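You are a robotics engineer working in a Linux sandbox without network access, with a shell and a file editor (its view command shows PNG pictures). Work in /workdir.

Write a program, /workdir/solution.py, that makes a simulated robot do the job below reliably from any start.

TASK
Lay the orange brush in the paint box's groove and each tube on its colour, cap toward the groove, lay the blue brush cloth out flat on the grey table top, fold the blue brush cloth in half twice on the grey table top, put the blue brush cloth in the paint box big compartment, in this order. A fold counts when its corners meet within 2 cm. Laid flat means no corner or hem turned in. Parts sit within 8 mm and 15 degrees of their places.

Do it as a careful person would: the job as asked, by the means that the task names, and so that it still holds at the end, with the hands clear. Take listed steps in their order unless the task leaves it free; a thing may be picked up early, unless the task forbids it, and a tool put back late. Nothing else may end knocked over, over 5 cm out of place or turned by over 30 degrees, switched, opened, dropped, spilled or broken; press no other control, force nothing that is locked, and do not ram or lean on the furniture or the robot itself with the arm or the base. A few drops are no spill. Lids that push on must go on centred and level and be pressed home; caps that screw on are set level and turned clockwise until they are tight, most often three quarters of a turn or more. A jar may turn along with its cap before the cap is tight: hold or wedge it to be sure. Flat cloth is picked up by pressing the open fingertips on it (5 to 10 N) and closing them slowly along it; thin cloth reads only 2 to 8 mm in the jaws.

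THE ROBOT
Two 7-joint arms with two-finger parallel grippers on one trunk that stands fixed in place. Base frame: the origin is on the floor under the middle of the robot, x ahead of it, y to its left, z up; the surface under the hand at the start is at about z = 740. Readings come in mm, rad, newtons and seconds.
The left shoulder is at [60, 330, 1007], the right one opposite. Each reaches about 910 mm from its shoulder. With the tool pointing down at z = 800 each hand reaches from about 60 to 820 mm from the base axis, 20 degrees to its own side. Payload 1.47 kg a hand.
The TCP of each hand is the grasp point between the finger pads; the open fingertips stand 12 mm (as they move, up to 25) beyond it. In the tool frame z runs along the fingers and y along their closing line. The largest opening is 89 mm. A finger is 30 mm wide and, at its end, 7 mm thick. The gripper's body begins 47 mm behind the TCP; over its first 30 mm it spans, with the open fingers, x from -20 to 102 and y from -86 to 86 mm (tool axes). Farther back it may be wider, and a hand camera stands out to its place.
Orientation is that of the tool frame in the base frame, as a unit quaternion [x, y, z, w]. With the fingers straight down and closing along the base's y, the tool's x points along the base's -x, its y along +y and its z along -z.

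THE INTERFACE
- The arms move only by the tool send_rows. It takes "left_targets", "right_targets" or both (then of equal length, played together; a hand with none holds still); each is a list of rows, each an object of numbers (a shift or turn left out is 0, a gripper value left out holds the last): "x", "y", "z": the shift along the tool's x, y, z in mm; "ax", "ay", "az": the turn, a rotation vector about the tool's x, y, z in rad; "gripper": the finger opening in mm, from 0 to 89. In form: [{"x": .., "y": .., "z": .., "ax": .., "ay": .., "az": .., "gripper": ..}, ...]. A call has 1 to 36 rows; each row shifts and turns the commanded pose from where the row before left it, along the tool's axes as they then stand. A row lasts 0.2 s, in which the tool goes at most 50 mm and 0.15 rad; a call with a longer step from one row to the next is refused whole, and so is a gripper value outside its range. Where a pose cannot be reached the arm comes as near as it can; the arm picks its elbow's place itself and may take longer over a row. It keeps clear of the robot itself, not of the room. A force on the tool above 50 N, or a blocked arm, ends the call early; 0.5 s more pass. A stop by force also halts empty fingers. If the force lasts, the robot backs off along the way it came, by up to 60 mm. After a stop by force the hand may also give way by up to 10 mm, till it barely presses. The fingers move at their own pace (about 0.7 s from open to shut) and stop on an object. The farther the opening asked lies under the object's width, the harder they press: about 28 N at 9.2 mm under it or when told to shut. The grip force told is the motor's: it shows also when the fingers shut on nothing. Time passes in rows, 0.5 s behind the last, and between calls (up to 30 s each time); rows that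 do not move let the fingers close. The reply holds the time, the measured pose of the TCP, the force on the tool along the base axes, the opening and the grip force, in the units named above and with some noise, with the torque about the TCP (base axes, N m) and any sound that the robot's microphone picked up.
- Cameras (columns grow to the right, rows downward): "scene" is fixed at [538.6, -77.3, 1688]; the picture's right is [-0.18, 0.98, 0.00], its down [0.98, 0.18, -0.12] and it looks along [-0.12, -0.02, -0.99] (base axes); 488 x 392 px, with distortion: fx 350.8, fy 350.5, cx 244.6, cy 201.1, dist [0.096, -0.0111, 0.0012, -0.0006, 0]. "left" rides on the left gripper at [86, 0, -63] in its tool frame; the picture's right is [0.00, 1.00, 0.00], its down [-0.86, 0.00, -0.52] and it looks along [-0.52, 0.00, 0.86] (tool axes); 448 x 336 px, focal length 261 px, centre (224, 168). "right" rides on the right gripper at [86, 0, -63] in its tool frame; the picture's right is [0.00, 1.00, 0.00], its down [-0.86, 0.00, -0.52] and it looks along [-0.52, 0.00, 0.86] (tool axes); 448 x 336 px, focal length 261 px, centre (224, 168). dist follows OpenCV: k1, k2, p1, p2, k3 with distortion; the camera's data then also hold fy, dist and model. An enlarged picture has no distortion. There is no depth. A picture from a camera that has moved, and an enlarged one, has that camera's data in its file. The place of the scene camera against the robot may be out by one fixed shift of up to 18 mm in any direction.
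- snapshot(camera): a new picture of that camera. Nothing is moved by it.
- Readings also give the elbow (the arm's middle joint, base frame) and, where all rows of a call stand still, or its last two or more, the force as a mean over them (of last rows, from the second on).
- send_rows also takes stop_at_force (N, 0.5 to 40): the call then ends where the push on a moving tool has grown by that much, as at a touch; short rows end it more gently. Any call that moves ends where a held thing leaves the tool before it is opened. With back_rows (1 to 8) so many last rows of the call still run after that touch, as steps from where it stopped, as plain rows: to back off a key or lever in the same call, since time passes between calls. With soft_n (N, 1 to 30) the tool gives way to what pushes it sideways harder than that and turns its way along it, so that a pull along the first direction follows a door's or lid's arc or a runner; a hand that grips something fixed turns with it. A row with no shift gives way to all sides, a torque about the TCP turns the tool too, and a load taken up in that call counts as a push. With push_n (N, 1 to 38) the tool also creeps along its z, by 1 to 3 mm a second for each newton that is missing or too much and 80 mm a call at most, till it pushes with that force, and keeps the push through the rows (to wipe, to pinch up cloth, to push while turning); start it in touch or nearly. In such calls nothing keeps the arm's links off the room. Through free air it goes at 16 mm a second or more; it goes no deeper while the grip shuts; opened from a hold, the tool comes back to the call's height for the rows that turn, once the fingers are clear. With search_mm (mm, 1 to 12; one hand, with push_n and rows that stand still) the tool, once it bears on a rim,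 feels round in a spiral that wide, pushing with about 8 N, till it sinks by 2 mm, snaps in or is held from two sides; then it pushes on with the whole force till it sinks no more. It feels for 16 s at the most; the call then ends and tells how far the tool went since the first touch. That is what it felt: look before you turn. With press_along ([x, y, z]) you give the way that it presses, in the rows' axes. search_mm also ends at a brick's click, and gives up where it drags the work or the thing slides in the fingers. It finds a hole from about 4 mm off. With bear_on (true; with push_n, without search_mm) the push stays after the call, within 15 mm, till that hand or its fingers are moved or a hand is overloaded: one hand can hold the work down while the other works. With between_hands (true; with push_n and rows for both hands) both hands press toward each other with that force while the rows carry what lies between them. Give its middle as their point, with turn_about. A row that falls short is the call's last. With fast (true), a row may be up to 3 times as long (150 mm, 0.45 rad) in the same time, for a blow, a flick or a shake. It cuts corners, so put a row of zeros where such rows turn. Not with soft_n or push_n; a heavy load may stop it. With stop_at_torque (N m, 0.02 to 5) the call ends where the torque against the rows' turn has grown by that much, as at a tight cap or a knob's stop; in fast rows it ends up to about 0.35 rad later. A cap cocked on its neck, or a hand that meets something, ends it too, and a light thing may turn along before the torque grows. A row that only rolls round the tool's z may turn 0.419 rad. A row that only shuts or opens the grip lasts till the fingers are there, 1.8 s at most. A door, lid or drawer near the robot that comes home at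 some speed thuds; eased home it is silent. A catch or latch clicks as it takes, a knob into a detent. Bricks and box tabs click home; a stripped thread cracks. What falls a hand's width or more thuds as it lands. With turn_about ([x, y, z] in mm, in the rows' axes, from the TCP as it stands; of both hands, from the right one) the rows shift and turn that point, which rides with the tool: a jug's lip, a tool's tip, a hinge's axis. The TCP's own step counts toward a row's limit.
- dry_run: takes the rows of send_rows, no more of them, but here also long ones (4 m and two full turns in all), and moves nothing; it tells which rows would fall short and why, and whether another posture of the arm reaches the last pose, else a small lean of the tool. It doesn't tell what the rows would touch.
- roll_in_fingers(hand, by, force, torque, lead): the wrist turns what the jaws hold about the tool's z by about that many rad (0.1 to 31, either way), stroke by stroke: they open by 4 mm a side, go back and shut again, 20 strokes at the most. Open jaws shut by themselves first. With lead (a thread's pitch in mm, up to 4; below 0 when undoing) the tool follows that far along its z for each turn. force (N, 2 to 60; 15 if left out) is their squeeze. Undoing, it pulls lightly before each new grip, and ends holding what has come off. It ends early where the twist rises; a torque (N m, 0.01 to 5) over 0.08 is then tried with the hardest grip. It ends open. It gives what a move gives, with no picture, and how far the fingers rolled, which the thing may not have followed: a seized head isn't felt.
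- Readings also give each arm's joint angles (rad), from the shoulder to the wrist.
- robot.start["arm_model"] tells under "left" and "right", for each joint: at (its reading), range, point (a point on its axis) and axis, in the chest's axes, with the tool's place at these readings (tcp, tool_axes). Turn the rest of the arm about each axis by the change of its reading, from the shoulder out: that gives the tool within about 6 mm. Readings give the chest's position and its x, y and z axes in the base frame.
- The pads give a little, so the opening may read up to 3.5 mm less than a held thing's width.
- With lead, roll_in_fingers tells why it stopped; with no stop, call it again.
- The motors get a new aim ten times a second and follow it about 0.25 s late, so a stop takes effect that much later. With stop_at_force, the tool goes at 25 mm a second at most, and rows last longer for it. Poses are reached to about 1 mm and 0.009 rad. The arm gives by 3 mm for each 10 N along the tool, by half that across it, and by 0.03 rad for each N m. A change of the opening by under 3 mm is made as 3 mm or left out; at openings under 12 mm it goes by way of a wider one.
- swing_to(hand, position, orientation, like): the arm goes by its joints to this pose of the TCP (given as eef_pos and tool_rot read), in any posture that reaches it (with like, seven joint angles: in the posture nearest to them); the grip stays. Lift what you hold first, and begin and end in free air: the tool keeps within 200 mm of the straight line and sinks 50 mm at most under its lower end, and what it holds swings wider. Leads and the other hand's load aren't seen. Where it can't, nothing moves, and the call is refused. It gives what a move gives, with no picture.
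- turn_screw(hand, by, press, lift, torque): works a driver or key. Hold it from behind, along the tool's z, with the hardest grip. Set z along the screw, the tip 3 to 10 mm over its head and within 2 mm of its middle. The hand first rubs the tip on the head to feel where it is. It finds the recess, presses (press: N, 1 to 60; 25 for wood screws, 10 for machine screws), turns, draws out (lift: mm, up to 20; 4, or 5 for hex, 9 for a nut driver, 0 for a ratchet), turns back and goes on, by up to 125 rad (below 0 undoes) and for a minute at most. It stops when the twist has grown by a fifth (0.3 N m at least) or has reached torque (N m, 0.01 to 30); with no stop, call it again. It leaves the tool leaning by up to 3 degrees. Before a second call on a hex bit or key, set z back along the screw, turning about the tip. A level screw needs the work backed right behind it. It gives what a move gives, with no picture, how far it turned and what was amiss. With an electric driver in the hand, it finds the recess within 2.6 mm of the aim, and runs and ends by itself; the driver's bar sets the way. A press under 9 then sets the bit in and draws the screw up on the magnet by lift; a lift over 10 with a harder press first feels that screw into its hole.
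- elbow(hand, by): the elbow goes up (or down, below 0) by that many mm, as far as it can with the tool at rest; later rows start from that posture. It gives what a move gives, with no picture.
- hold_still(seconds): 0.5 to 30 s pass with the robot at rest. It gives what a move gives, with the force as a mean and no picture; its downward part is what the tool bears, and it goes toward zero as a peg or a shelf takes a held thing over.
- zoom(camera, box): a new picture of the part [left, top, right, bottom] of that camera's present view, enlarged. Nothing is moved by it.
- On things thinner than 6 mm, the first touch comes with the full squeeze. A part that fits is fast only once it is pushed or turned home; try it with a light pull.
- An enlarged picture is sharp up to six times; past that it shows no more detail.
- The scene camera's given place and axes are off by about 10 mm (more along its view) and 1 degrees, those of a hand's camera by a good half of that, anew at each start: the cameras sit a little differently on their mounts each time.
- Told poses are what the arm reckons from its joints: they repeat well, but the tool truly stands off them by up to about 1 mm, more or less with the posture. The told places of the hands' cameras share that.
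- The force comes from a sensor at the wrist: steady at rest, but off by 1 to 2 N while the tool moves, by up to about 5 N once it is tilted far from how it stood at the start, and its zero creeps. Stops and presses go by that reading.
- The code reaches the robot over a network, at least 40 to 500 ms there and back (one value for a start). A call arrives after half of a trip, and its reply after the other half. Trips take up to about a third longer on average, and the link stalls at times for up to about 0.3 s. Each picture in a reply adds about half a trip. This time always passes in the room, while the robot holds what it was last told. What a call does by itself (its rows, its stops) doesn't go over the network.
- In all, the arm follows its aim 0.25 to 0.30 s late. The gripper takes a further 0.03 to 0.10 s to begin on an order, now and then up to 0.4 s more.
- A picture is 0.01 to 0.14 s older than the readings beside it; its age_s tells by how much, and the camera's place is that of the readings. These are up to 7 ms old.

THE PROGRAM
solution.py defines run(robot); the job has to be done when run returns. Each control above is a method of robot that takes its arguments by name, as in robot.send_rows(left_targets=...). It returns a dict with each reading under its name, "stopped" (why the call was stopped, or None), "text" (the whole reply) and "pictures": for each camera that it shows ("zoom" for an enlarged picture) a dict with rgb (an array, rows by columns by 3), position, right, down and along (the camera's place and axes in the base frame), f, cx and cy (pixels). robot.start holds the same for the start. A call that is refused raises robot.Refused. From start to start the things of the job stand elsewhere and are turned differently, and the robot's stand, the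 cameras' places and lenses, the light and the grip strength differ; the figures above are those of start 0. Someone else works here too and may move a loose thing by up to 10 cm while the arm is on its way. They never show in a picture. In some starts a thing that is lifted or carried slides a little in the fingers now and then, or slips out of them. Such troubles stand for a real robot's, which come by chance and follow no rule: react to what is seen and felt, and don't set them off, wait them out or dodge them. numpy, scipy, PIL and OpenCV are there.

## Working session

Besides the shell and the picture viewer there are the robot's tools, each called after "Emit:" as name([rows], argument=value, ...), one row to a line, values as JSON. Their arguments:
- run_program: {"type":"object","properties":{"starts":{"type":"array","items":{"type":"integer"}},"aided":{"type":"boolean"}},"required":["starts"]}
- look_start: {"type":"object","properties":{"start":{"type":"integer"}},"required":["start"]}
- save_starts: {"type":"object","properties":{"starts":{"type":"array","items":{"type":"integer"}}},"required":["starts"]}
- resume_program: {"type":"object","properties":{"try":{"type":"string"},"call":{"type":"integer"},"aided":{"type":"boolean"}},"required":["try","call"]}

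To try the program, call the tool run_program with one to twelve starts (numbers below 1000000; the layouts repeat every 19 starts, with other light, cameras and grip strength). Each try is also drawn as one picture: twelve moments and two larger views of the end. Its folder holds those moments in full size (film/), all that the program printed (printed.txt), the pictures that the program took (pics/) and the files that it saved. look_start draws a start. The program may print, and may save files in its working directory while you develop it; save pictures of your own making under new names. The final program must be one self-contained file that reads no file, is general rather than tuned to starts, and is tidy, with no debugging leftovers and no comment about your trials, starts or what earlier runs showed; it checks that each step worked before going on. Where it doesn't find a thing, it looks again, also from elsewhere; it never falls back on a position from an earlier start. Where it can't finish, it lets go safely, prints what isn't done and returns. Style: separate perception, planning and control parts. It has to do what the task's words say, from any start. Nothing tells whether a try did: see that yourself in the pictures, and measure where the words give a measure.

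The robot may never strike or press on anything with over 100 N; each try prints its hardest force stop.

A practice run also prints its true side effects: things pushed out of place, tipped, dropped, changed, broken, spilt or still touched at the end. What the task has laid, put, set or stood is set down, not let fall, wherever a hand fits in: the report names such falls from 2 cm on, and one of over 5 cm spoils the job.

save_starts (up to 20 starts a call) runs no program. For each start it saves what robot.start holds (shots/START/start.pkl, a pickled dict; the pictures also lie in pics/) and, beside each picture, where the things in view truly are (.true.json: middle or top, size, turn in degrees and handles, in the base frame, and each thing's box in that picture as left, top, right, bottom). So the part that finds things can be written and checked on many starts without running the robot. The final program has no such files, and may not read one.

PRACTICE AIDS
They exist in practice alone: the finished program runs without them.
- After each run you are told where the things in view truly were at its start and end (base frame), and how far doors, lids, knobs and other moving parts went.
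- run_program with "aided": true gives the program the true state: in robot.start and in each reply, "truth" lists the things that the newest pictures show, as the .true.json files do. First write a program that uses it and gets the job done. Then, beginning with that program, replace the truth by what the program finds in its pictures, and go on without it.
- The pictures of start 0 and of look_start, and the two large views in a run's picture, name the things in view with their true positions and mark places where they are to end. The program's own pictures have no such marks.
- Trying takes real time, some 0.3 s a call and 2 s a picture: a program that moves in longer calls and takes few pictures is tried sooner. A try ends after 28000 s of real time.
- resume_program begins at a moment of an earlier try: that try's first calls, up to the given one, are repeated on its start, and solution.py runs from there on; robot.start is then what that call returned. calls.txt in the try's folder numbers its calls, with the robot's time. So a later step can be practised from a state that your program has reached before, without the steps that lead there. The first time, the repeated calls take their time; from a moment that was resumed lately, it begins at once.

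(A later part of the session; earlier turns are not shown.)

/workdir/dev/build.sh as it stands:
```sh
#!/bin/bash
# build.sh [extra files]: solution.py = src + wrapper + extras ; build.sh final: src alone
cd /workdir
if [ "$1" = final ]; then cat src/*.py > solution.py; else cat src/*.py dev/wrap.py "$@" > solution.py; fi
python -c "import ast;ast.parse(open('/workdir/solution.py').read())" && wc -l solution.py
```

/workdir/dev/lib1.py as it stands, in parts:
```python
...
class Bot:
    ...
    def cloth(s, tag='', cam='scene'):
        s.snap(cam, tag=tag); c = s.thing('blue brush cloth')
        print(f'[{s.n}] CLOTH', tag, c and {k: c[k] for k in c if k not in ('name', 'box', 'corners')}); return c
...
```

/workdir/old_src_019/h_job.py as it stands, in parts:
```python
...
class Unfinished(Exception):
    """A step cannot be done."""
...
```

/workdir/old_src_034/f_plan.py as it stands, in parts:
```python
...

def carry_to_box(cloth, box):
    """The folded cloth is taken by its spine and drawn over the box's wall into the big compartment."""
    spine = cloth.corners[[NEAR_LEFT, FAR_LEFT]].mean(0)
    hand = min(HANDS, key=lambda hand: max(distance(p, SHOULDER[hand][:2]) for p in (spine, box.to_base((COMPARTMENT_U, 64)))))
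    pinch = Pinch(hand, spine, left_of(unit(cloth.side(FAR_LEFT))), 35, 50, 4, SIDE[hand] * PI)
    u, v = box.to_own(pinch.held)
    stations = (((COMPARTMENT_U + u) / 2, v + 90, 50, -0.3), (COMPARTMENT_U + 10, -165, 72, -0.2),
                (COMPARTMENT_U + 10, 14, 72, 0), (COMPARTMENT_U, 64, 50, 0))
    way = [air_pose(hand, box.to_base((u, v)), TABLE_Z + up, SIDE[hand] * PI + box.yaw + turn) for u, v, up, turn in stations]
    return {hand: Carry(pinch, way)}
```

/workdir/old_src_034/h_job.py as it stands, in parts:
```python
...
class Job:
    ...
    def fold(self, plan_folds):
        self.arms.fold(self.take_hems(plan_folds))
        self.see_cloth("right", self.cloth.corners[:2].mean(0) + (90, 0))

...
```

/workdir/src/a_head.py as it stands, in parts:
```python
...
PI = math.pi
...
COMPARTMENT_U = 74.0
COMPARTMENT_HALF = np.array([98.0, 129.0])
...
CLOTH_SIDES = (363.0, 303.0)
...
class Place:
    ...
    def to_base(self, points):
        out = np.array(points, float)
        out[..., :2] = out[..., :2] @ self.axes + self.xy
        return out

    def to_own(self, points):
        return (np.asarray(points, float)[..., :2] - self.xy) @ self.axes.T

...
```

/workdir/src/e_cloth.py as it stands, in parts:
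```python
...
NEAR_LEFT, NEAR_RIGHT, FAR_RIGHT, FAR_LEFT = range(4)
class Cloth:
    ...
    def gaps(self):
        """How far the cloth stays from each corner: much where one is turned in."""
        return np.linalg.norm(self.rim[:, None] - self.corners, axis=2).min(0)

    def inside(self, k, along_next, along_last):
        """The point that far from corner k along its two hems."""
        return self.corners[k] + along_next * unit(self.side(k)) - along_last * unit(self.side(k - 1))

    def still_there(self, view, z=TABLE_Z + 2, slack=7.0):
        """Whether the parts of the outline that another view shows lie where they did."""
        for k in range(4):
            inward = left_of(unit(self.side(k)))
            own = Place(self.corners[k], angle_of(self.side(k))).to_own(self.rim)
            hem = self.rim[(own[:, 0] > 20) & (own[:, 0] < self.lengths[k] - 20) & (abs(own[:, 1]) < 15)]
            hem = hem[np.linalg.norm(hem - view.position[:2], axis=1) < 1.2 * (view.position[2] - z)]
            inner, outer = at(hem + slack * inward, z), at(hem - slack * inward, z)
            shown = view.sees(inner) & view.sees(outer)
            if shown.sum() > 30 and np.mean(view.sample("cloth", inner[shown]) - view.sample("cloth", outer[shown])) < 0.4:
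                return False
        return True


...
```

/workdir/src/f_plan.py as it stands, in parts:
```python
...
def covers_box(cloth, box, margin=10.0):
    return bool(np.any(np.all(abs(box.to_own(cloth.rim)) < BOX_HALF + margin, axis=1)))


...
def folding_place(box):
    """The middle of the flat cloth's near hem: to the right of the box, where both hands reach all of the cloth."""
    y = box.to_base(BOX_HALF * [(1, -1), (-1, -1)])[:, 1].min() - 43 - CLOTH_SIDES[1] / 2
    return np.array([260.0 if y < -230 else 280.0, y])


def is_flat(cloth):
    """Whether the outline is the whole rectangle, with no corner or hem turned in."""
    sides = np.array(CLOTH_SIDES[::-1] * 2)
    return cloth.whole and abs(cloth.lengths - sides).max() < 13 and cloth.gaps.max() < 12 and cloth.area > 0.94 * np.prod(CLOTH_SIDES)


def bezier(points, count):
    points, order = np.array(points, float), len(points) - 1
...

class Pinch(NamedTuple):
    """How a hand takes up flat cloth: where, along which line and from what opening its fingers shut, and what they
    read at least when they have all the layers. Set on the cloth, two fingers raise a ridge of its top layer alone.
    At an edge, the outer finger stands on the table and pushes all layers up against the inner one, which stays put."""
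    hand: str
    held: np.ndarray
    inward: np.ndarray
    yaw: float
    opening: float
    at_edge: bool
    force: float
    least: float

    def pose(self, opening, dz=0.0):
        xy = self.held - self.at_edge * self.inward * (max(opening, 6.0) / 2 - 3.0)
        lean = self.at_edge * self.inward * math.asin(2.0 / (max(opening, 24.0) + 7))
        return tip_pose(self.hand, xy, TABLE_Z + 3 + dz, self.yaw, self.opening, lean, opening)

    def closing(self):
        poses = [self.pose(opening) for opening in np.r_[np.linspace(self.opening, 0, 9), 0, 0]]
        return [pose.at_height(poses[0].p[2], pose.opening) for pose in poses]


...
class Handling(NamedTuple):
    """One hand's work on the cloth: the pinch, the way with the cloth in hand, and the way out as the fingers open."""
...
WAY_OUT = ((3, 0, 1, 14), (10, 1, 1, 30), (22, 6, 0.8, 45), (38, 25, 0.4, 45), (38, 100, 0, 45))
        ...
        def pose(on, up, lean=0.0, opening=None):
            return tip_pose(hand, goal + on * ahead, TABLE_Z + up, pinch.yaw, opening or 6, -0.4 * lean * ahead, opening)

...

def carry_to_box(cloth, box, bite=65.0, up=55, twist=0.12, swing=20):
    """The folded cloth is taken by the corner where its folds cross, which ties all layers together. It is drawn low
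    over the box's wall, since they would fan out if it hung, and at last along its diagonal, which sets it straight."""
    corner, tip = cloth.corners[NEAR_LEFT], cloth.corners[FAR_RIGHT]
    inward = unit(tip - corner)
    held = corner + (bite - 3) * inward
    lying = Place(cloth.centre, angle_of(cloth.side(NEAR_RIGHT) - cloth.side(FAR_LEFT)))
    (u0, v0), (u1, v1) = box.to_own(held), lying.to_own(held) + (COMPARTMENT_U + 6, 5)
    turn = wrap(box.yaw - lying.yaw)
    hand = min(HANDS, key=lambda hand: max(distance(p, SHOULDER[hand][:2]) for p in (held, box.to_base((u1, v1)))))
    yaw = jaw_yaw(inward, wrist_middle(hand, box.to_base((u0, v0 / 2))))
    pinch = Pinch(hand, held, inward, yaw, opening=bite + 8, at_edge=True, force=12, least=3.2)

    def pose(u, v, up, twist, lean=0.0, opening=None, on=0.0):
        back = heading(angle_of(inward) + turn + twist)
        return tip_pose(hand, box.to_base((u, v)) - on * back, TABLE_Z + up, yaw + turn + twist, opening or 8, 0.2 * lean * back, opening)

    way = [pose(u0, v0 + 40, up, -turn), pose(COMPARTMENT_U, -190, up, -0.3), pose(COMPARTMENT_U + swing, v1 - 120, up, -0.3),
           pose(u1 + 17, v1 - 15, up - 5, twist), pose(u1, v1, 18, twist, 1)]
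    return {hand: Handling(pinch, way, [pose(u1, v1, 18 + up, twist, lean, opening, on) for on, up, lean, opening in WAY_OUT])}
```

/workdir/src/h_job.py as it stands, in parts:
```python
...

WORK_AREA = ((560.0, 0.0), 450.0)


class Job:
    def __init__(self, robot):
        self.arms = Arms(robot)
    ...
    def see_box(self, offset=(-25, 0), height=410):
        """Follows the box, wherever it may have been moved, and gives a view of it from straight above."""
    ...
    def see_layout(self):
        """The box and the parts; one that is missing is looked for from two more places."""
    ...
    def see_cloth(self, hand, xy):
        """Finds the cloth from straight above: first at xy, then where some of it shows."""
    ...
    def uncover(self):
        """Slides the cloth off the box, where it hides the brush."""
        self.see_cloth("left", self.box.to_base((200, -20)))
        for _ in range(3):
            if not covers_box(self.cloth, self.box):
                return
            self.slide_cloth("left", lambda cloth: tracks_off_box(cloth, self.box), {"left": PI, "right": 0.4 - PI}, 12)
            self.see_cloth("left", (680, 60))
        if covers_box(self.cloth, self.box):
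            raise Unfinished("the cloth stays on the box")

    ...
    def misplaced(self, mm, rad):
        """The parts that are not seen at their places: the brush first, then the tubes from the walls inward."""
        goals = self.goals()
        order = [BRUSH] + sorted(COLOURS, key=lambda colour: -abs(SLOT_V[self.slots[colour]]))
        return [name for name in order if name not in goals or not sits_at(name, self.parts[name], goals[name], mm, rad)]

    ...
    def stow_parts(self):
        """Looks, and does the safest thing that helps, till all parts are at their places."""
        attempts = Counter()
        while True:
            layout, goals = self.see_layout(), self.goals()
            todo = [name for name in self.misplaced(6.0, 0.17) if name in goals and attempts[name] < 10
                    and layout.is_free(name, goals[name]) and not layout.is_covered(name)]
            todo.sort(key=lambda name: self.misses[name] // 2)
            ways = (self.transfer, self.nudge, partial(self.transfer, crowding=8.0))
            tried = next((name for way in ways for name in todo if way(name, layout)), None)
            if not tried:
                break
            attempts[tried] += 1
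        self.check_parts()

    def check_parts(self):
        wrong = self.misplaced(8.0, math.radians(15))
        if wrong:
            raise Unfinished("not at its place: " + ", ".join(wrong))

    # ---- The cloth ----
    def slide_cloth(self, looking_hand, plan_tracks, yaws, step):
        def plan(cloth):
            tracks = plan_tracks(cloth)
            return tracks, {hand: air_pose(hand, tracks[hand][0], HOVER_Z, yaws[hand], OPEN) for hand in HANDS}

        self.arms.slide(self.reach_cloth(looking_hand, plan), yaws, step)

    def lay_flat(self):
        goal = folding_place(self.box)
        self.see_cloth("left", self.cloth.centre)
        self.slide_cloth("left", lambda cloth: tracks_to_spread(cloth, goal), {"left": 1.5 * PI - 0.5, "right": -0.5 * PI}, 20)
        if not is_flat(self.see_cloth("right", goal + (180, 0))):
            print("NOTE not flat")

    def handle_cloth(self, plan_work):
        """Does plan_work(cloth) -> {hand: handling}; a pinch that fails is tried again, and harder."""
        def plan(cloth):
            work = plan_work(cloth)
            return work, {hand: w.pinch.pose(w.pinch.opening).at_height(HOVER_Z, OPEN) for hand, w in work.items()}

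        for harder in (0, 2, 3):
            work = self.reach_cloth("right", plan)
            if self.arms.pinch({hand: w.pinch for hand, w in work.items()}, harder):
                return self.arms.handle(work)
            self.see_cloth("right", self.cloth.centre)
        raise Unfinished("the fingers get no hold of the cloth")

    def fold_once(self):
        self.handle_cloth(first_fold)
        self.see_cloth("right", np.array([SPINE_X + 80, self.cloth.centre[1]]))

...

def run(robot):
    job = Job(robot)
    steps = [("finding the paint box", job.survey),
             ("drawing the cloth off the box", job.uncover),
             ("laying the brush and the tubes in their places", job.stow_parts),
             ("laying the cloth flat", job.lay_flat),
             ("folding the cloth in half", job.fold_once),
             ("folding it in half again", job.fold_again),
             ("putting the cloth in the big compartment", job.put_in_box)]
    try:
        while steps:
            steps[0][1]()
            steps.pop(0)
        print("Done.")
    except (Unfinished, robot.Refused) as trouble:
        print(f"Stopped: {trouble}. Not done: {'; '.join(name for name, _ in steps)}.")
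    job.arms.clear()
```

```bash
cd /workdir && tail -60 solution.py; ls dev runs | head -120; cat dev/mk.py; cat dev/x10.py; cat dev/x11.py; cat dev/r.sh dev/cs.py dev/both.sh
```

```text
    spy = Spy(robot); SPY.append(spy)
    try: globals().get('experiment', _run)(spy)
    except Exception: print('CRASH', traceback.format_exc())
    print('END t', spy.t)

def setup(robot):
    job = Job(robot); job.box = Place((436.4, 229.9), math.radians(-0.1)); job.slots = dict(black=0, blue=1, green=2, red=3, yellow=4, white=5)
    job.eyes.mounts.update({k: np.array(v) for k, v in {'left': [0.2970055270812473, 4.160017357562494, 7.481534051423243, 0.01351817411633493, 0.0024180372119427763, -0.001287591649756071], 'right': [3.8679395841914483, 6.008308539279945, -3.311149616390296, 0.0008565385718680988, 0.004630078819697773, -0.007743921410589891], 'scene': [0.0, 0.0, 0.0, 0.0, 0.0, 0.0]}.items()})
    job.eyes.balances.update({k: np.array(v) for k, v in {'left': [1.0209498405456543, 1.0, 0.9965429306030273], 'right': [0.9682774543762207, 1.0, 1.0256316661834717], 'scene': [0.9425969123840332, 1.0, 1.0263510942459106]}.items()})
    return job
def quad_idx(C):
    C = np.array(C, float)[:, :2]; o = np.argsort(C[:, 0]); return np.r_[o[:2][np.argsort(-C[o[:2], 1])], o[2:][np.argsort(C[o[2:], 1])]]
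def resume(robot):
    job = setup(robot); v = job.eyes.look('right'); job.cloth = find_cloth(v, v.position[:2], 400); return job
def rep(job, tag):
    t = _true('blue brush cloth'); C = np.array(t['own_corners'], float); C = C[np.argsort(C[:, 2], kind='stable')]
    print('RES', tag, *[','.join(str(int(x)) for x in (p - C[0]).round()) for p in C[1:]], f'max {max(distance(a, b) for a in C for b in C):.0f}', 'len', job.cloth.lengths.round().astype(int).tolist(), 'top', t['top_z'], t['lies_open'])
def put(job, **k):
    job.see_box(); job.handle_cloth(lambda c: carry_to_box(c, job.box, **k)); job.see_cloth("left", job.box.to_base((COMPARTMENT_U, 0))); rep(job, f'box {k}')
    print('RES in', (job.box.to_own(job.cloth.corners) - (COMPARTMENT_U, 0)).round().astype(int).tolist())
def fold2(job, **k):
    job.handle_cloth(second_fold); job.see_cloth("right", job.cloth.centre - (0, 70)); rep(job, f'f2 {k}')
def sh(job, tag, h):
    job.eyes.look(h); t = _true('blue brush cloth')
    if t is None: job.eyes.look('scene'); t = _true('blue brush cloth')
    if t is None: print('RES', tag, 'none'); return
    C = np.array(t['own_corners'], float)
    if not hasattr(job, 'order'): job.order = np.argsort(C[:, 2], kind='stable')
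    C = C[job.order]
    print('RES', tag, f'o{job.arms.opening(h):.1f}', *[','.join(str(int(x)) for x in (p - C[0]).round()) for p in C[1:]], f'm{max(distance(a, b) for a in C for b in C):.0f}')
def drag(job, h, hem, inward, bite, gap, force, stations, near_yaw, out=None, step=14):
    """stations: (u, v, up, turn, lean) of the held point, u from the compartment's middle"""
    A = job.arms; held = hem + inward * (bite - 3); p = Pinch(h, held, inward, jaw_yaw(inward, near_yaw), bite + gap, True, force, 1.0)
    A.hover({h: p.pose(p.opening).at_height(HOVER_Z, p.opening)}); sh(job, 'pre', h); A.pinch({h: p}, 0); sh(job, 'up', h)
    u0, v0 = job.box.to_own(held) - (COMPARTMENT_U, 0)
    def P(u, v, up, turn=0.0, lean=0.0, opening=None, on=0.0):
        d = heading(angle_of(inward) + turn)
        return tip_pose(h, job.box.to_base((COMPARTMENT_U + u, v)) - d * on, TABLE_Z + up, p.yaw + turn, opening or 8, d * lean, opening)
    S = stations(u0, v0)
    for k, s in enumerate(S):
        A.go(h, P(*s), step=step); sh(job, f's{k}', h)
    u, v, up, turn, lean = S[-1]
    out = out or ((3, 0, 1, 14), (10, 1, 1, 30), (22, 6, 0.8, 45), (36, 25, 0.4, 45), (36, 100, 0, 45))
    A.go(h, *[P(u, v, up + z, turn, lean * l, o, on) for on, z, l, o in out], step=12)
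    job.see_cloth("left", job.box.to_base((COMPARTMENT_U, 0))); sh(job, f'end {job.cloth.lengths.round().astype(int).tolist()}', 'left')
def spine(job, along=0.5): c = job.cloth; return c.corners[FAR_LEFT] + c.side(FAR_LEFT) * along, left_of(unit(c.side(FAR_LEFT)))
def spine_drag(job, bite, gap, force, up, along=0.5, h='right', **k):
    drag(job, h, *spine(job, along), bite, gap, force, lambda u, v: [(u * 0.7, v + 60, up, 0, 0), (0, -190, up, 0, 0), (0, -60, up, 0, 0), (0, 85 - bite, up, 0, 0), (0, 115 - bite, 18, 0, 0.2)], SIDE[h] * PI, **k)

def stepwise(job, work, step=14, outstep=12):
    (h, w), = work.items(); A = job.arms
    A.hover({h: w.pinch.pose(w.pinch.opening).at_height(HOVER_Z, OPEN)}, twist=0.9); sh(job, 'pre', h)
    A.pinch({h: w.pinch}, 0); sh(job, 'up', h)
    for k, p in enumerate(w.way): A.go(h, p, step=step); sh(job, f'w{k}', h)
    for k, ps in enumerate((w.out[:2], w.out[2:])): A.go(h, *ps, step=outstep); sh(job, f'o{k}', h)
    job.see_cloth("left", job.box.to_base((COMPARTMENT_U, 0))); rep(job, 'box {}')
    print('RES in', (job.box.to_own(job.cloth.corners) - (COMPARTMENT_U, 0)).round().astype(int).tolist())
def experiment(robot):
    job = resume(robot); job.see_box()
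    stepwise(job, carry_to_box(job.cloth, job.box, up=45, swing=40, twist=0.12))
dev:
both.sh
brt.py
build.sh
bv.py
calt.py
cl.sh
clv.py
cs.py
cv.py
e1.py
e10.py
e11.py
e12.py
e13.py
e14.py
e2.py
e3.py
e4.py
e5.py
e6.py
e7.py
e8.py
e9.py
hvt.py
l.sh
last.sh
lib0.py
lib1.py
lib2.py
lib3.py
mk.py
mont.py
partt.py
pk.py
plant.py
pt2.py
pv.py
r.sh
rs.py
rv.py
s.sh
sd.py
starts.py
sum.sh
sv.py
tv.py
util.py
wrap.py
x1.py
x10.py
x11.py
x2.py
x4.py
x5.py
x6.py
x7.py
x8.py
x9.py
xc.py
xcur.py
xlib.py
xm.py
xn.py
xr.py

runs:
002_start1
003_start3
004_start0
005_start0
005_start13
005_start18
005_start8
006_start0
006_start13
006_start15
006_start18
006_start3
006_start8
007_start0
007_start13
007_start18
007_start8
008_start0
008_start13
008_start15
008_start18
008_start2
008_start3
008_start4
008_start8
009_start3
010_start0
010_start3
010_start5
011_start0
011_start3
011_start5
012_start5
013_start0
013_start1
013_start10
013_start11
013_start12
013_start15
013_start2
013_start3
013_start4
013_start6
013_start7
013_start9
014_start0
014_start1
014_start10
014_start11
014_start12
014_start13
014_start2
014_start3
# mk.py rundir  (variant code on stdin): builds solution.py that resumes with that run's calibration
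import sys,glob,pickle,re,subprocess,numpy as np
d=sys.argv[1]; D=pickle.load(open(sorted(glob.glob(f'runs/{d}/p*.pkl'))[-1],'rb'))
lay=[l for l in open(f'runs/{d}/log.txt') if l.startswith(('LAYOUT','CAL'))][-1]
m=re.match(r'[A-Z]+ \[ *([\d.]+) +([\d.]+) *\] (\S+)',lay)
code=f'''
def setup(robot):
    job = Job(robot); job.box = Place(({m[1]}, {m[2]}), math.radians({m[3]})); job.slots = dict(black=0, blue=1, green=2, red=3, yellow=4, white=5)
    job.eyes.mounts.update({{k: np.array(v) for k, v in { {k:v.tolist() for k,v in D['mounts'].items()} }.items()}})
    job.eyes.balances.update({{k: np.array(v) for k, v in { {k:v.tolist() for k,v in D['balances'].items()} }.items()}})
    return job
'''
open('dev/xcur.py','w').write(code+''.join(open(f).read() for f in sys.argv[2:])+sys.stdin.read())
subprocess.run(['dev/build.sh','dev/xcur.py'],stdout=subprocess.DEVNULL)
def experiment(robot):
    job = Job(robot); job.survey(); job.uncover(); job.stow_parts(); job.lay_flat(); job.fold_once()
    fold2(job); put(job, up=45, swing=40, twist=0.12); job.see_layout(); job.check_parts(); job.arms.clear()
import random
_lay = Arms.lay
DROPS = [0]
def lay(self, hand, plan):
    R = RNG[0]
    if DROPS[0] < 5 and R.random() < 0.45:
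        DROPS[0] += 1; sh = R.uniform(0.1, 0.95); print('NOTE drop at', round(sh, 2))
        self.go(hand, *([plan.way[0].toward(plan.way[1], sh / 0.6)] if sh < 0.6 else [plan.way[1], plan.way[1].toward(plan.way[2], (sh - 0.6) / 0.4)]), step=30)
        self.let_go(hand, max(self.opening(hand), plan.width) + 4.5)
    else: _lay(self, hand, plan)
Arms.lay = lay
RNG = []
for _n in ('transfer', 'nudge'):
    def _w(f, n):
        def g(self, name, layout, **k):
            attempt = self.misses[name]; r = f(self, name, layout, **k)
            if r: print('NOTE did', n, name, attempt, k)
            return r
        return g
    setattr(Job, _n, _w(getattr(Job, _n), _n))
def experiment(robot):
    RNG.append(random.Random(int(robot.start['left_eef_pos'][0] * 10)))
    job = Job(robot); job.survey(); job.uncover()
    try: job.stow_parts()
    finally: job.arms.clear()
#!/bin/bash
dev/s.sh $1 "${2:-RES|PINCH|CRASH|STOP|SHORT|Error}" ${3:-110} | tr '\n' ' ' | sed -E 's/== [0-9]+_start/\n/g; s/PINCH (left|right) [0-9] /o/g; s/RES//g; s/ +/ /g'; echo
# carry summary
import sys,glob,re,math,ast
import numpy as np
for pre in sys.argv[1:]:
  for d in sorted(glob.glob(f'runs/{pre}_start*'),key=lambda d:int(d.split('start')[1])):
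    t=open(d+'/log.txt').read()
    m=re.search(r'RES box (\{.*\}) (.*) max (\d+) len (\[.*\]) top (\S+)',t)
    if not m: continue
    f=re.search(r'RES f2 \{.*\} (.*) max (\d+)',t); C=np.array(ast.literal_eval(re.search(r'RES in (.*)',t)[1]),float)
    ax=C[2]+C[3]-C[0]-C[1]; ay=C[0]+C[3]-C[1]-C[2]
    p=re.findall(r'PINCH (\w)\w+ 0 (\S+)',t)[-1]
    print(d[5:],p[0],p[1],m[1].replace("'",""),'f2',f[1] if f else '','->',m[2],'m'+m[3],f'rot {math.degrees(math.atan2(ax[1],ax[0])):.0f}/{math.degrees(math.atan2(-ay[0],ay[1])):.0f}','c',C.mean(0).round().astype(int).tolist(),'top',m[5])
#!/bin/bash
python dev/cv.py $1 'right_see_cloth-fold[2_][-a]*' -1 6 110 100 1.0; cp v/a.png v/b.png; python dev/cv.py $1 'left_see_cloth-put*' -1 6 120 140 1.4; python -c "
import cv2,numpy as np
a,b=cv2.imread('v/b.png'),cv2.imread('v/a.png'); cv2.imwrite('v/a.png',np.vstack([a,cv2.resize(b,(a.shape[1],b.shape[0]))]))"
```

Emit:
resume_program(try="040_start3", call=171, aided=true)

```text
start 3: the program ran to its end; ended at 428 s after 29 calls; force stops 0; side effects: none; picture: runs/042_start3/film.png
truly, at the start (base frame, mm): white small tube middle [548.0, 296.0, 754.0], turned -90.0 degrees; yellow small tube middle [444.0, 164.0, 754.0], turned 90.0 degrees; red small tube middle [548.0, 164.0, 754.0], turned 90.0 degrees; green small tube middle [444.0, 296.0, 754.0], turned -90.0 degrees; blue small tube middle [496.0, 164.0, 754.0], turned 90.0 degrees; black small tube middle [496.0, 296.0, 754.0], turned -90.0 degrees; orange brush middle [589.0, 230.0, 752.0], turned -90.0 degrees; blue brush cloth middle [763.0, 214.0, 745.0], its own corners [[576.0, 348.0, 747.0], [597.0, 60.0, 741.0], [928.0, 82.0, 741.0], [923.0, 381.0, 741.0]], 99% lying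 open; grey table top top [573.0, -220.0, 740.0], turned 90.0 degrees; paint box big compartment top [512.0, 230.0, 746.0], turned -90.0 degrees; paint box middle [438.0, 230.0, 753.0], turned -90.0 degrees; canvas key middle [389.0, 469.0, 759.0], turned -180.0 degrees; canvas key middle [337.0, 469.0, 759.0], turned -180.0 degrees; canvas key middle [441.0, 469.0, 759.0], turned -180.0 degrees; canvas key middle [493.0, 469.0, 759.0], turned -180.0 degrees; key rest middle [415.0, 505.0, 748.0], turned -90.0 degrees
truly, at the end (base frame, mm): white small tube middle [324.0, 336.0, 754.0], turned -5.0 degrees; yellow small tube middle [325.0, 295.0, 754.0], turned 0.0 degrees; red small tube middle [325.0, 252.0, 754.0], turned 0.0 degrees; green small tube middle [322.0, 209.0, 754.0], turned -1.0 degrees; blue small tube middle [325.0, 168.0, 754.0], turned 4.0 degrees; black small tube middle [323.0, 125.0, 754.0], turned 3.0 degrees; orange brush middle [398.0, 229.0, 752.0], turned -91.0 degrees; blue brush cloth middle [512.0, 225.0, 752.0], its own corners [[581.0, 147.0, 752.0], [587.0, 136.0, 747.0], [583.0, 138.0, 749.0], [582.0, 145.0, 750.0]], 27% lying open; grey table top top [573.0, -220.0, 740.0], turned 90.0 degrees; paint box big compartment top [512.0, 230.0, 746.0], turned -90.0 degrees; folded t-shirt middle [385.0, -643.0, 771.0], turned -89.0 degrees; folded t-shirt middle [393.0, -638.0, 750.0], turned -91.0 degrees; paint box middle [438.0, 230.0, 753.0], turned -90.0 degrees; yellow t-shirt middle [644.0, -380.0, 775.0], its own corners (two of the hem, then the upper outer ends) [[563.0, -376.0, 742.0], [639.0, -357.0, 741.0], [660.0, -478.0, 741.0], [583.0, -307.0, 743.0]], the middle of its top edge [735.0, -433.0, 742.0], 17% lying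 open
```

```bash
cd /workdir && grep -E 'RES|PINCH|CRASH|STOP' runs/042_start3/log.txt
```

```text
RES pre o88.9 1,1,1 -4,-8,3 -1,-2,6 m10
PINCH left 0 3.4
RES up o3.4 0,1,2 -5,-7,3 -5,-2,5 m9
RES w0 o3.4 -1,1,2 -8,-5,3 -9,0,5 m10
RES w1 o3.4 0,2,2 -8,0,3 -8,5,5 m11
RES w2 o3.4 -1,2,2 2,8,3 1,12,5 m13
RES w3 o3.4 -3,2,2 -4,9,3 -4,11,5 m13
RES w4 o3.4 -4,2,2 -5,9,3 -7,13,5 m16
RES o0 o30.4 -4,2,2 -5,9,3 -6,10,5 m13
RES o1 o45.2 -4,2,2 -5,9,3 -6,11,5 m13
RES box {} -4,2,2 -5,9,3 -6,11,5 max 13 len [148, 178, 155, 183] top 778.0 0.27
RES in [[-78, 77], [-101, -69], [75, -96], [103, 57]]
```

View /workdir/runs/042_start3/film.png

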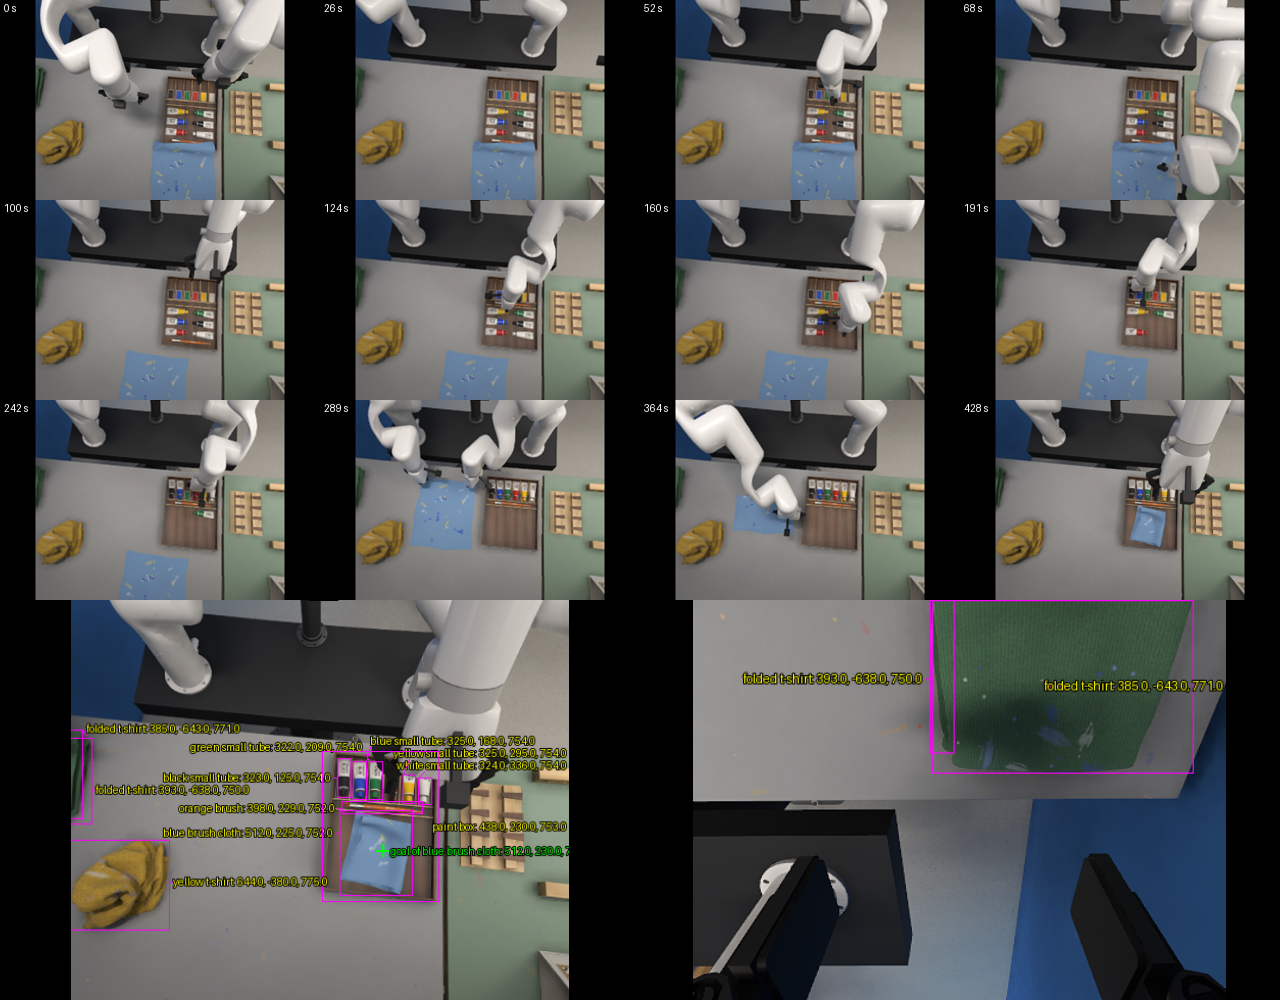

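```bash
cd /workdir && python dev/cs.py 039 040; grep -h -E 'CLOTH' runs/040_start*/log.txt runs/039_start*/log.txt | awk '{ $1=""; print }' | sed -E 's/.*len/len/' | sort -t' ' -k1 | awk '{print}' | sed -E 's/ +/ /g' | sort -k13 | head -120 | cut -c1-100 | awk 'NR%2==0'
```

```text
039_start0 r 4.0 {} f2 2,-3,2 -1,-10,3 5,-1,5 -> -5,2,2 -9,-4,3 -7,5,5 m10 rot -14/-21 c [0, -10] top 789.0
039_start3 l 4.6 {} f2 2,0,2 3,-5,3 8,2,6 -> -1,2,2 0,-3,3 0,5,5 m8 rot -12/-17 c [-4, -6] top 782.0
039_start4 l 12.7 {swing: 40} f2 2,0,2 0,-3,3 6,5,6 -> 0,0,2 0,-2,3 11,4,5 m13 rot -10/-12 c [9, -18] top 782.0
039_start5 l 4.0 {swing: 40} f2 2,2,1 -3,-6,2 2,2,5 -> -1,1,2 -8,2,3 -5,7,5 m10 rot 1/-4 c [9, 4] top 776.0
039_start7 l 4.4 {} f2 2,3,1 1,-2,3 5,6,6 -> -1,4,2 -6,5,3 -2,9,6 m11 rot -3/-10 c [3, 0] top 791.0
039_start11 l 4.0 {} f2 2,1,1 -1,-1,3 5,7,7 -> 0,1,1 -5,0,3 0,7,6 m9 rot 1/-8 c [7, 0] top 794.0
039_start14 l 4.1 {twist: 0.25} f2 2,1,2 1,-10,3 6,-4,6 -> -1,1,2 -2,-9,3 -3,-2,5 m10 rot -3/-11 c [6, -2] top 788.0
039_start16 l 4.1 {up: 45} f2 1,0,2 0,-2,3 7,4,6 -> -1,2,2 -7,6,3 -2,9,6 m11 rot 2/-4 c [8, 4] top 780.0
039_start18 r 13.6 {} f2 4,-1,2 0,-3,3 5,5,7 -> 0,-2,2 -4,-3,3 2,9,5 m14 rot -6/-10 c [6, -10] top 777.0
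040_start3 l 4.2 {up: 45, swing: 40, twist: 0.12} f2 1,1,1 -4,-8,3 -1,-2,6 -> -3,5,2 -3,13,3 -1,18,5 m19 rot -9/-11 c [0, -6] top 778.0
040_start6 l 4.6 {up: 45, swing: 40, twist: 0.12} f2 2,1,1 -2,-2,3 4,5,6 -> -1,1,2 -7,3,3 -3,10,5 m12 rot -2/-5 c [4, -4] top 775.0
040_start13 l 8.8 {up: 45, swing: 40, twist: 0.12} f2 2,-2,2 -1,-9,2 5,-2,6 -> -1,-1,1 -6,-7,3 -1,-1,5 m10 rot -8/-13 c [4, -8] top 775.0
040_start14 l 3.5 {up: 45, swing: 40, twist: 0.12} f2 3,0,2 -3,-5,3 3,1,6 -> -2,0,2 -11,0,3 -9,4,5 m11 rot 2/-3 c [8, 2] top 775.0
040_start15 l 4.8 {up: 45, swing: 40, twist: 0.12} f2 1,-3,2 -1,-10,3 5,-4,7 -> -3,-1,1 -4,-8,3 -9,0,5 m10 rot -6/-9 c [3, -6] top 773.0
len [152.8 177.7 155.8 176.6] gaps [4.8 2.2 2.6 4. ] area 0.242 True
len [151.5 185.6 160.9 184. ] gaps [2.4 4.5 7.3 7.5] area 0.25 True
len [298.7 182.6 303.7 174. ] gaps [0.4 4.7 2.6 1.7] area 0.482 True
len [304.6 185.3 305. 175.1] gaps [2.6 5.3 3. 1. ] area 0.488 True
len [301.9 184.2 305.9 174.3] gaps [0.3 5.5 2.4 1. ] area 0.49 True
len [303.8 184.8 307.4 176.3] gaps [1.4 5.3 2.9 1. ] area 0.493 True
len [304.6 271.8 292. 267.4] gaps [4.7 2. 2.3 2. ] area 0.71 True
len [303.7 280.3 285. 247. ] gaps [6. 3.3 6.7 2.6] area 0.714 True
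len [306.6 270.4 293.2 273. ] gaps [5.1 3.7 2.4 1.5] area 0.718 True
len [314.6 325.3 300.7 355. ] gaps [16.1 5.6 1. 3.1] area 0.926 True
len [313.9 327. 300.1 355. ] gaps [15.8 6.2 1.6 2.9] area 0.931 True
len [297.8 360.2 303.3 364.1] gaps [4.8 1.6 2.5 3. ] area 0.959 True
len [319.7 363.5 306.8 355.5] gaps [ 3.6 12.7 3.4 3.2] area 0.961 True
len [316.9 365.8 307.5 356.5] gaps [ 3.6 12.2 3.4 3.7] area 0.963 False
len [318.5 364.7 307.3 356.1] gaps [ 3. 13. 2.8 3.4] area 0.965 True
len [302.1 365.3 306.6 364.5] gaps [4. 3.5 3.6 3. ] area 0.978 True
len [142.2 179.9 158.7 174.1] gaps [6.5 4.4 2.2 6.4] area 0.242 True
len [146.5 180.5 159.3 171.2] gaps [6.9 3.5 7.1 9.1] area 0.237 True
len [147.3 184.6 158.7 182.2] gaps [1.7 5.3 5.7 5.7] area 0.248 True
len [147.8 186.1 160. 182.1] gaps [2.1 4.5 6.4 6.7] area 0.249 True
len [149.3 181. 154.9 180.2] gaps [4.7 3.6 1.5 8.3] area 0.246 True
len [150. 177.5 153.5 190.8] gaps [3.3 2.8 1.7 7.1] area 0.246 True
len [150.5 183.8 155.7 179.4] gaps [4.1 5.1 4.2 7.8] area 0.245 True
len [151.2 185.2 154. 182.1] gaps [1.8 5.4 3.3 7.9] area 0.247 True
len [151.3 188.1 153.7 183.8] gaps [4.4 5.1 4.9 7.3] area 0.249 True
len [152. 183.8 158.4 183.4] gaps [4.1 5.8 5.9 7.9] area 0.246 True
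len [152.3 186.5 156.6 183.5] gaps [3.6 5.2 3. 8.5] area 0.249 True
len [153.5 190.8 155.1 173.6] gaps [5.9 6.6 8.6 5.6] area 0.246 True
len [154.8 187.7 159.1 182.5] gaps [4.1 6.2 5.5 7.9] area 0.251 True
len [287. 357.6 304.8 362.8] gaps [5.2 4.1 2.8 3.2] area 0.968 True
len [294.6 367.9 304.4 355.1] gaps [6.1 7.3 3.4 2.8] area 0.949 True
len [295.4 367.4 306.3 353.2] gaps [6.8 7. 3.3 3.2] area 0.95 True
len [297.9 362.6 303.8 364.2] gaps [4.8 3.8 1.9 3.3] area 0.961 True
len [299.2 279. 284.3 266.2] gaps [4.3 2.4 2.2 1.6] area 0.701 True
len [300.2 361.1 300.5 362.6] gaps [4.4 4.3 1.8 2.6] area 0.958 True
len [301.3 360.6 304. 363.5] gaps [5.2 4.6 3.1 2.1] area 0.964 True
len [301.5 183.9 304.1 174.3] gaps [0.7 4.3 2.1 1.1] area 0.487 True
len [301.9 183.1 308.7 168.8] gaps [4.3 5.2 2.8 1.5] area 0.487 True
len [302.2 365. 305.8 354.3] gaps [11. 4. 3.5 3.5] area 0.954 True
len [302.5 363.1 304.8 362.8] gaps [3.6 4.7 3. 3.8] area 0.964 True
len [302.7 363.4 305.3 362.8] gaps [3.1 3.8 3.1 3.4] area 0.971 True
len [303. 184.7 307.2 175.6] gaps [3.3 5. 3.3 1.1] area 0.489 True
len [303. 279.4 295.7 222.8] gaps [5.4 1.9 4.8 2.6] area 0.697 True
len [303.1 270.6 289.1 284.2] gaps [5. 2.3 1. 2.3] area 0.724 True
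len [303.2 184.2 304.1 175.5] gaps [2. 5.3 2.1 0.4] area 0.488 True
len [303.3 183.6 306.8 175.4] gaps [2.3 4.7 2.9 0.7] area 0.49 True
len [303.6 362.9 307.5 364.4] gaps [4.1 2.3 2.9 3.2] area 0.978 True
len [303.9 267.8 289.5 281.8] gaps [3.6 2.6 1.8 1.2] area 0.718 True
len [304.2 183. 305.7 176.3] gaps [1.7 4.7 2.6 1.5] area 0.489 True
len [304.5 184.1 307.6 176.5] gaps [1.1 5.2 2.1 1.7] area 0.492 True
len [304.6 367.7 306.4 356.2] gaps [13.4 6.3 3.7 3.8] area 0.959 True
len [304.8 270.1 299.8 248.7] gaps [6.9 2.9 3.5 2.2] area 0.718 True
len [304.9 267.8 284.2 269.8] gaps [2.8 2.4 1.4 2.2] area 0.697 True
len [304.9 367.7 303.3 356.6] gaps [13.6 5.8 3.2 1.2] area 0.958 True
len [305. 279.5 294.7 224.3] gaps [5. 1.7 2. 1.8] area 0.717 True
len [305.1 184.4 307.8 175.5] gaps [1.6 5.5 3.6 1.7] area 0.49 True
len [305.4 280.1 295.7 225.2] gaps [5.7 4.2 2.1 2.5] area 0.717 True
len [305.6 271.7 290.5 284.8] gaps [5.7 2.4 1.1 1.6] area 0.73 True
len [305.7 267.6 283.3 270.2] gaps [5.2 3. 1.7 2.3] area 0.696 True
len [305.9 183.8 306.2 177.2] gaps [2.6 5.7 3.4 2.2] area 0.488 True
```

```bash
cd /workdir && cp -r src old_src_042 && python - <<'EOF'
import re
p='src/f_plan.py'; s=open(p).read()
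s=s.replace('''def is_flat(cloth):
    """Whether the outline is the whole rectangle, with no corner or hem turned in."""
    sides = np.array(CLOTH_SIDES[::-1] * 2)
    return cloth.whole and abs(cloth.lengths - sides).max() < 13 and cloth.gaps.max() < 12 and cloth.area > 0.94 * np.prod(CLOTH_SIDES)


''','')
s=s.replace('''class Pinch(NamedTuple):''','''def tracks_to_smooth(cloth):
    """For each hand, a track from a far corner, away from the robot and out to the cloth's full width."""
    left, right = cloth.inside(FAR_LEFT, 22, 25), cloth.inside(FAR_RIGHT, 25, 22)
    end, span = (left + right) / 2 + (80, 0), np.array([0, CLOTH_SIDES[1] / 2 - 25])
    return {"left": [left, end + span], "right": [right, end - span]}


class Pinch(NamedTuple):''')
s=s.replace('def carry_to_box(cloth, box, bite=65.0, up=55, twist=0.12, swing=20):','def carry_to_box(cloth, box):')
s=s.replace('''    corner, tip = cloth.corners[NEAR_LEFT], cloth.corners[FAR_RIGHT]
''','''    bite = 65.0
    corner, tip = cloth.corners[NEAR_LEFT], cloth.corners[FAR_RIGHT]
''')
s=s.replace('''    way = [pose(u0, v0 + 40, up, -turn), pose(COMPARTMENT_U, -190, up, -0.3), pose(COMPARTMENT_U + swing, v1 - 120, up, -0.3),
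           pose(u1 + 17, v1 - 15, up - 5, twist), pose(u1, v1, 18, twist, 1)]
    return {hand: Handling(pinch, way, [pose(u1, v1, 18 + up, twist, lean, opening, on) for on, up, lean, opening in WAY_OUT])}''',
'''    way = [pose(u0, v0 + 40, 52, -turn), pose(COMPARTMENT_U, -190, 52, -0.3), pose(COMPARTMENT_U + 40, v1 - 120, 52, -0.3),
           pose(u1 + 17, v1 - 15, 47, 0.12), pose(u1, v1, 18, 0.12, 1)]
    return {hand: Handling(pinch, way, [pose(u1, v1, 18 + up, 0.12, lean, opening, on) for on, up, lean, opening in WAY_OUT])}''')
open(p,'w').write(s)

p='src/e_cloth.py'; s=open(p).read()
s=s.replace('''    def still_there(self''','''    def is_flat(self):
        """Whether the outline is the whole rectangle, with no corner or hem turned in."""
        return self.measures(0, 13) and self.gaps.max() < 12 and self.area > 0.93 * np.prod(CLOTH_SIDES)

    def measures(self, folds, slack=24):
        """Whether the outline has the sides that so many folds leave."""
        long, short = np.array(CLOTH_SIDES) / (2 if folds > 0 else 1, 2 if folds > 1 else 1)
        return self.whole and abs(self.lengths - (short, long, short, long)).max() < slack

    def lies_in(self, box):
        """Whether the outline keeps within the walls of the big compartment."""
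        return np.all(abs(box.to_own(self.rim) - (COMPARTMENT_U, 0)) < COMPARTMENT_HALF + 16)

    def still_there(self''')
open(p,'w').write(s)

p='src/h_job.py'; s=open(p).read()
a=s.index('    def lay_flat(self):'); b=s.index('    def handle_cloth')
s=s[:a]+'''    def lay_flat(self):
        """Draws the cloth out beside the box; if it does not lie flat then, it is drawn away and back again."""
        goal = folding_place(self.box)
        self.see_cloth("left", self.cloth.centre)
        for attempt in range(3):
            if attempt:
                self.slide_cloth("right", tracks_to_smooth, PUSHING_YAWS, 15)
                self.see_cloth("right", self.cloth.centre + (80, 0))
            self.slide_cloth("left", partial(tracks_to_spread, goal=goal), PULLING_YAWS, 20)
            if self.see_cloth("right", goal + (180, 0)).is_flat():
                return
        raise Unfinished("the cloth does not lie flat")

'''+s[b:]
s=s.replace('{"left": PI, "right": 0.4 - PI}, 12)','PUSHING_YAWS, 12)')
s=s.replace('''WORK_AREA = ((560.0, 0.0), 450.0)
''','''WORK_AREA = ((560.0, 0.0), 450.0)
TOLERANCE = (8.0, math.radians(15))
PUSHING_YAWS = {"left": PI, "right": 0.4 - PI}
PULLING_YAWS = {"left": 1.5 * PI - 0.5, "right": -0.5 * PI}
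''')
a=s.index('    def fold_once(self):'); b=s.index('def run(robot):')
s=s[:a]+'''    def fold(self, plan_work, folds, shift):
        """Makes one more fold, which shifts the cloth's middle by about so much; again if the cloth has stayed as it was."""
        for _ in range(3):
            self.handle_cloth(plan_work)
            if self.see_cloth("right", self.cloth.centre + shift).measures(folds):
                return
            if not self.cloth.measures(folds - 1):
                break
        raise Unfinished("the fold has not come out true")

    def put_in_box(self):
        for _ in range(3):
            self.see_box()
            self.handle_cloth(lambda cloth: carry_to_box(cloth, self.box))
            self.see_layout()
            if covers_box(self.see_cloth("left", self.box.to_base((COMPARTMENT_U, 0))), self.box):
                break
        if not (self.cloth.lies_in(self.box) and self.cloth.measures(2, 35)):
            raise Unfinished("the cloth does not lie folded in the compartment")

    def check_parts(self):
        if self.misplaced(*TOLERANCE):
            self.stow_parts()


'''+s[b:]
s=s.replace('''        self.check_parts()

    def check_parts(self):
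        wrong = self.misplaced(8.0, math.radians(15))
        if wrong:
            raise Unfinished("not at its place: " + ", ".join(wrong))
''','''        if self.misplaced(*TOLERANCE):
            raise Unfinished("not at its place: " + ", ".join(self.misplaced(*TOLERANCE)))
''')
s=s.replace('''job.fold_once),''','''partial(job.fold, first_fold, 1, (30, 0))),''').replace('job.fold_again),','partial(job.fold, second_fold, 2, (0, -70))),')
s=s.replace('''job.put_in_box)]''','''job.put_in_box),
             ("making sure that the brush and the tubes are still in their places", job.check_parts)]''')
open(p,'w').write(s)
EOF
grep -h -B1 -A1 'see_cloth-fold_once' runs/040_start6/log.txt | cut -c1-200; grep -h -A1 'see_cloth-lay_flat' runs/040_start6/log.txt | cut -c1-200; sed -n '/def see_cloth/,/def reach_cloth/p' src/h_job.py
```

```text
[154] t=317.6 move/go/unwind r [449.1, -149.1, 1162.1] F=[-0.4, 0.1, -0.1] o=88.5 j=[ 0.5 -0.5  0. ]
[155] PIC right see_cloth-fold_once-experiment
CLOTH [[391, -5], [389, -309], [573, -301], [567, 3]] len [303.2 184.2 304.1 175.5] gaps [2.  5.3 2.1 0.4] area 0.488 True
[123] PIC left see_cloth-lay_flat-experiment
CLOTH [[653, 220], [674, -84], [942, -53], [900, 244]] len [304.8 270.1 299.8 248.7] gaps [6.9 2.9 3.5 2.2] area 0.718 True
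--
[134] PIC right see_cloth-lay_flat-experiment
CLOTH [[284, 0], [282, -297], [645, -302], [646, 2]] len [297.7 362.4 303.9 362.1] gaps [3.9 2.6 3.1 2.5] area 0.961 True
    def see_cloth(self, hand, xy):
        """Finds the cloth from straight above: first at xy, then where some of it shows."""
        for attempt in range(3):
            view = self.look_down(hand, xy, 520 + 30 * attempt)
            cloth = find_cloth(view, xy, 400)
            if cloth and (cloth.whole or attempt):
                self.cloth = cloth
                return cloth
            cloth = cloth or find_cloth(self.look_round(), WORK_AREA[0], 700)
            xy = cloth.centre if cloth else xy + (0, -200)
        raise Unfinished("the cloth is not to be seen")

    def reach_cloth(self, hand, plan):
```

```bash
cd /workdir && dev/build.sh
```

```text
1660 solution.py
```

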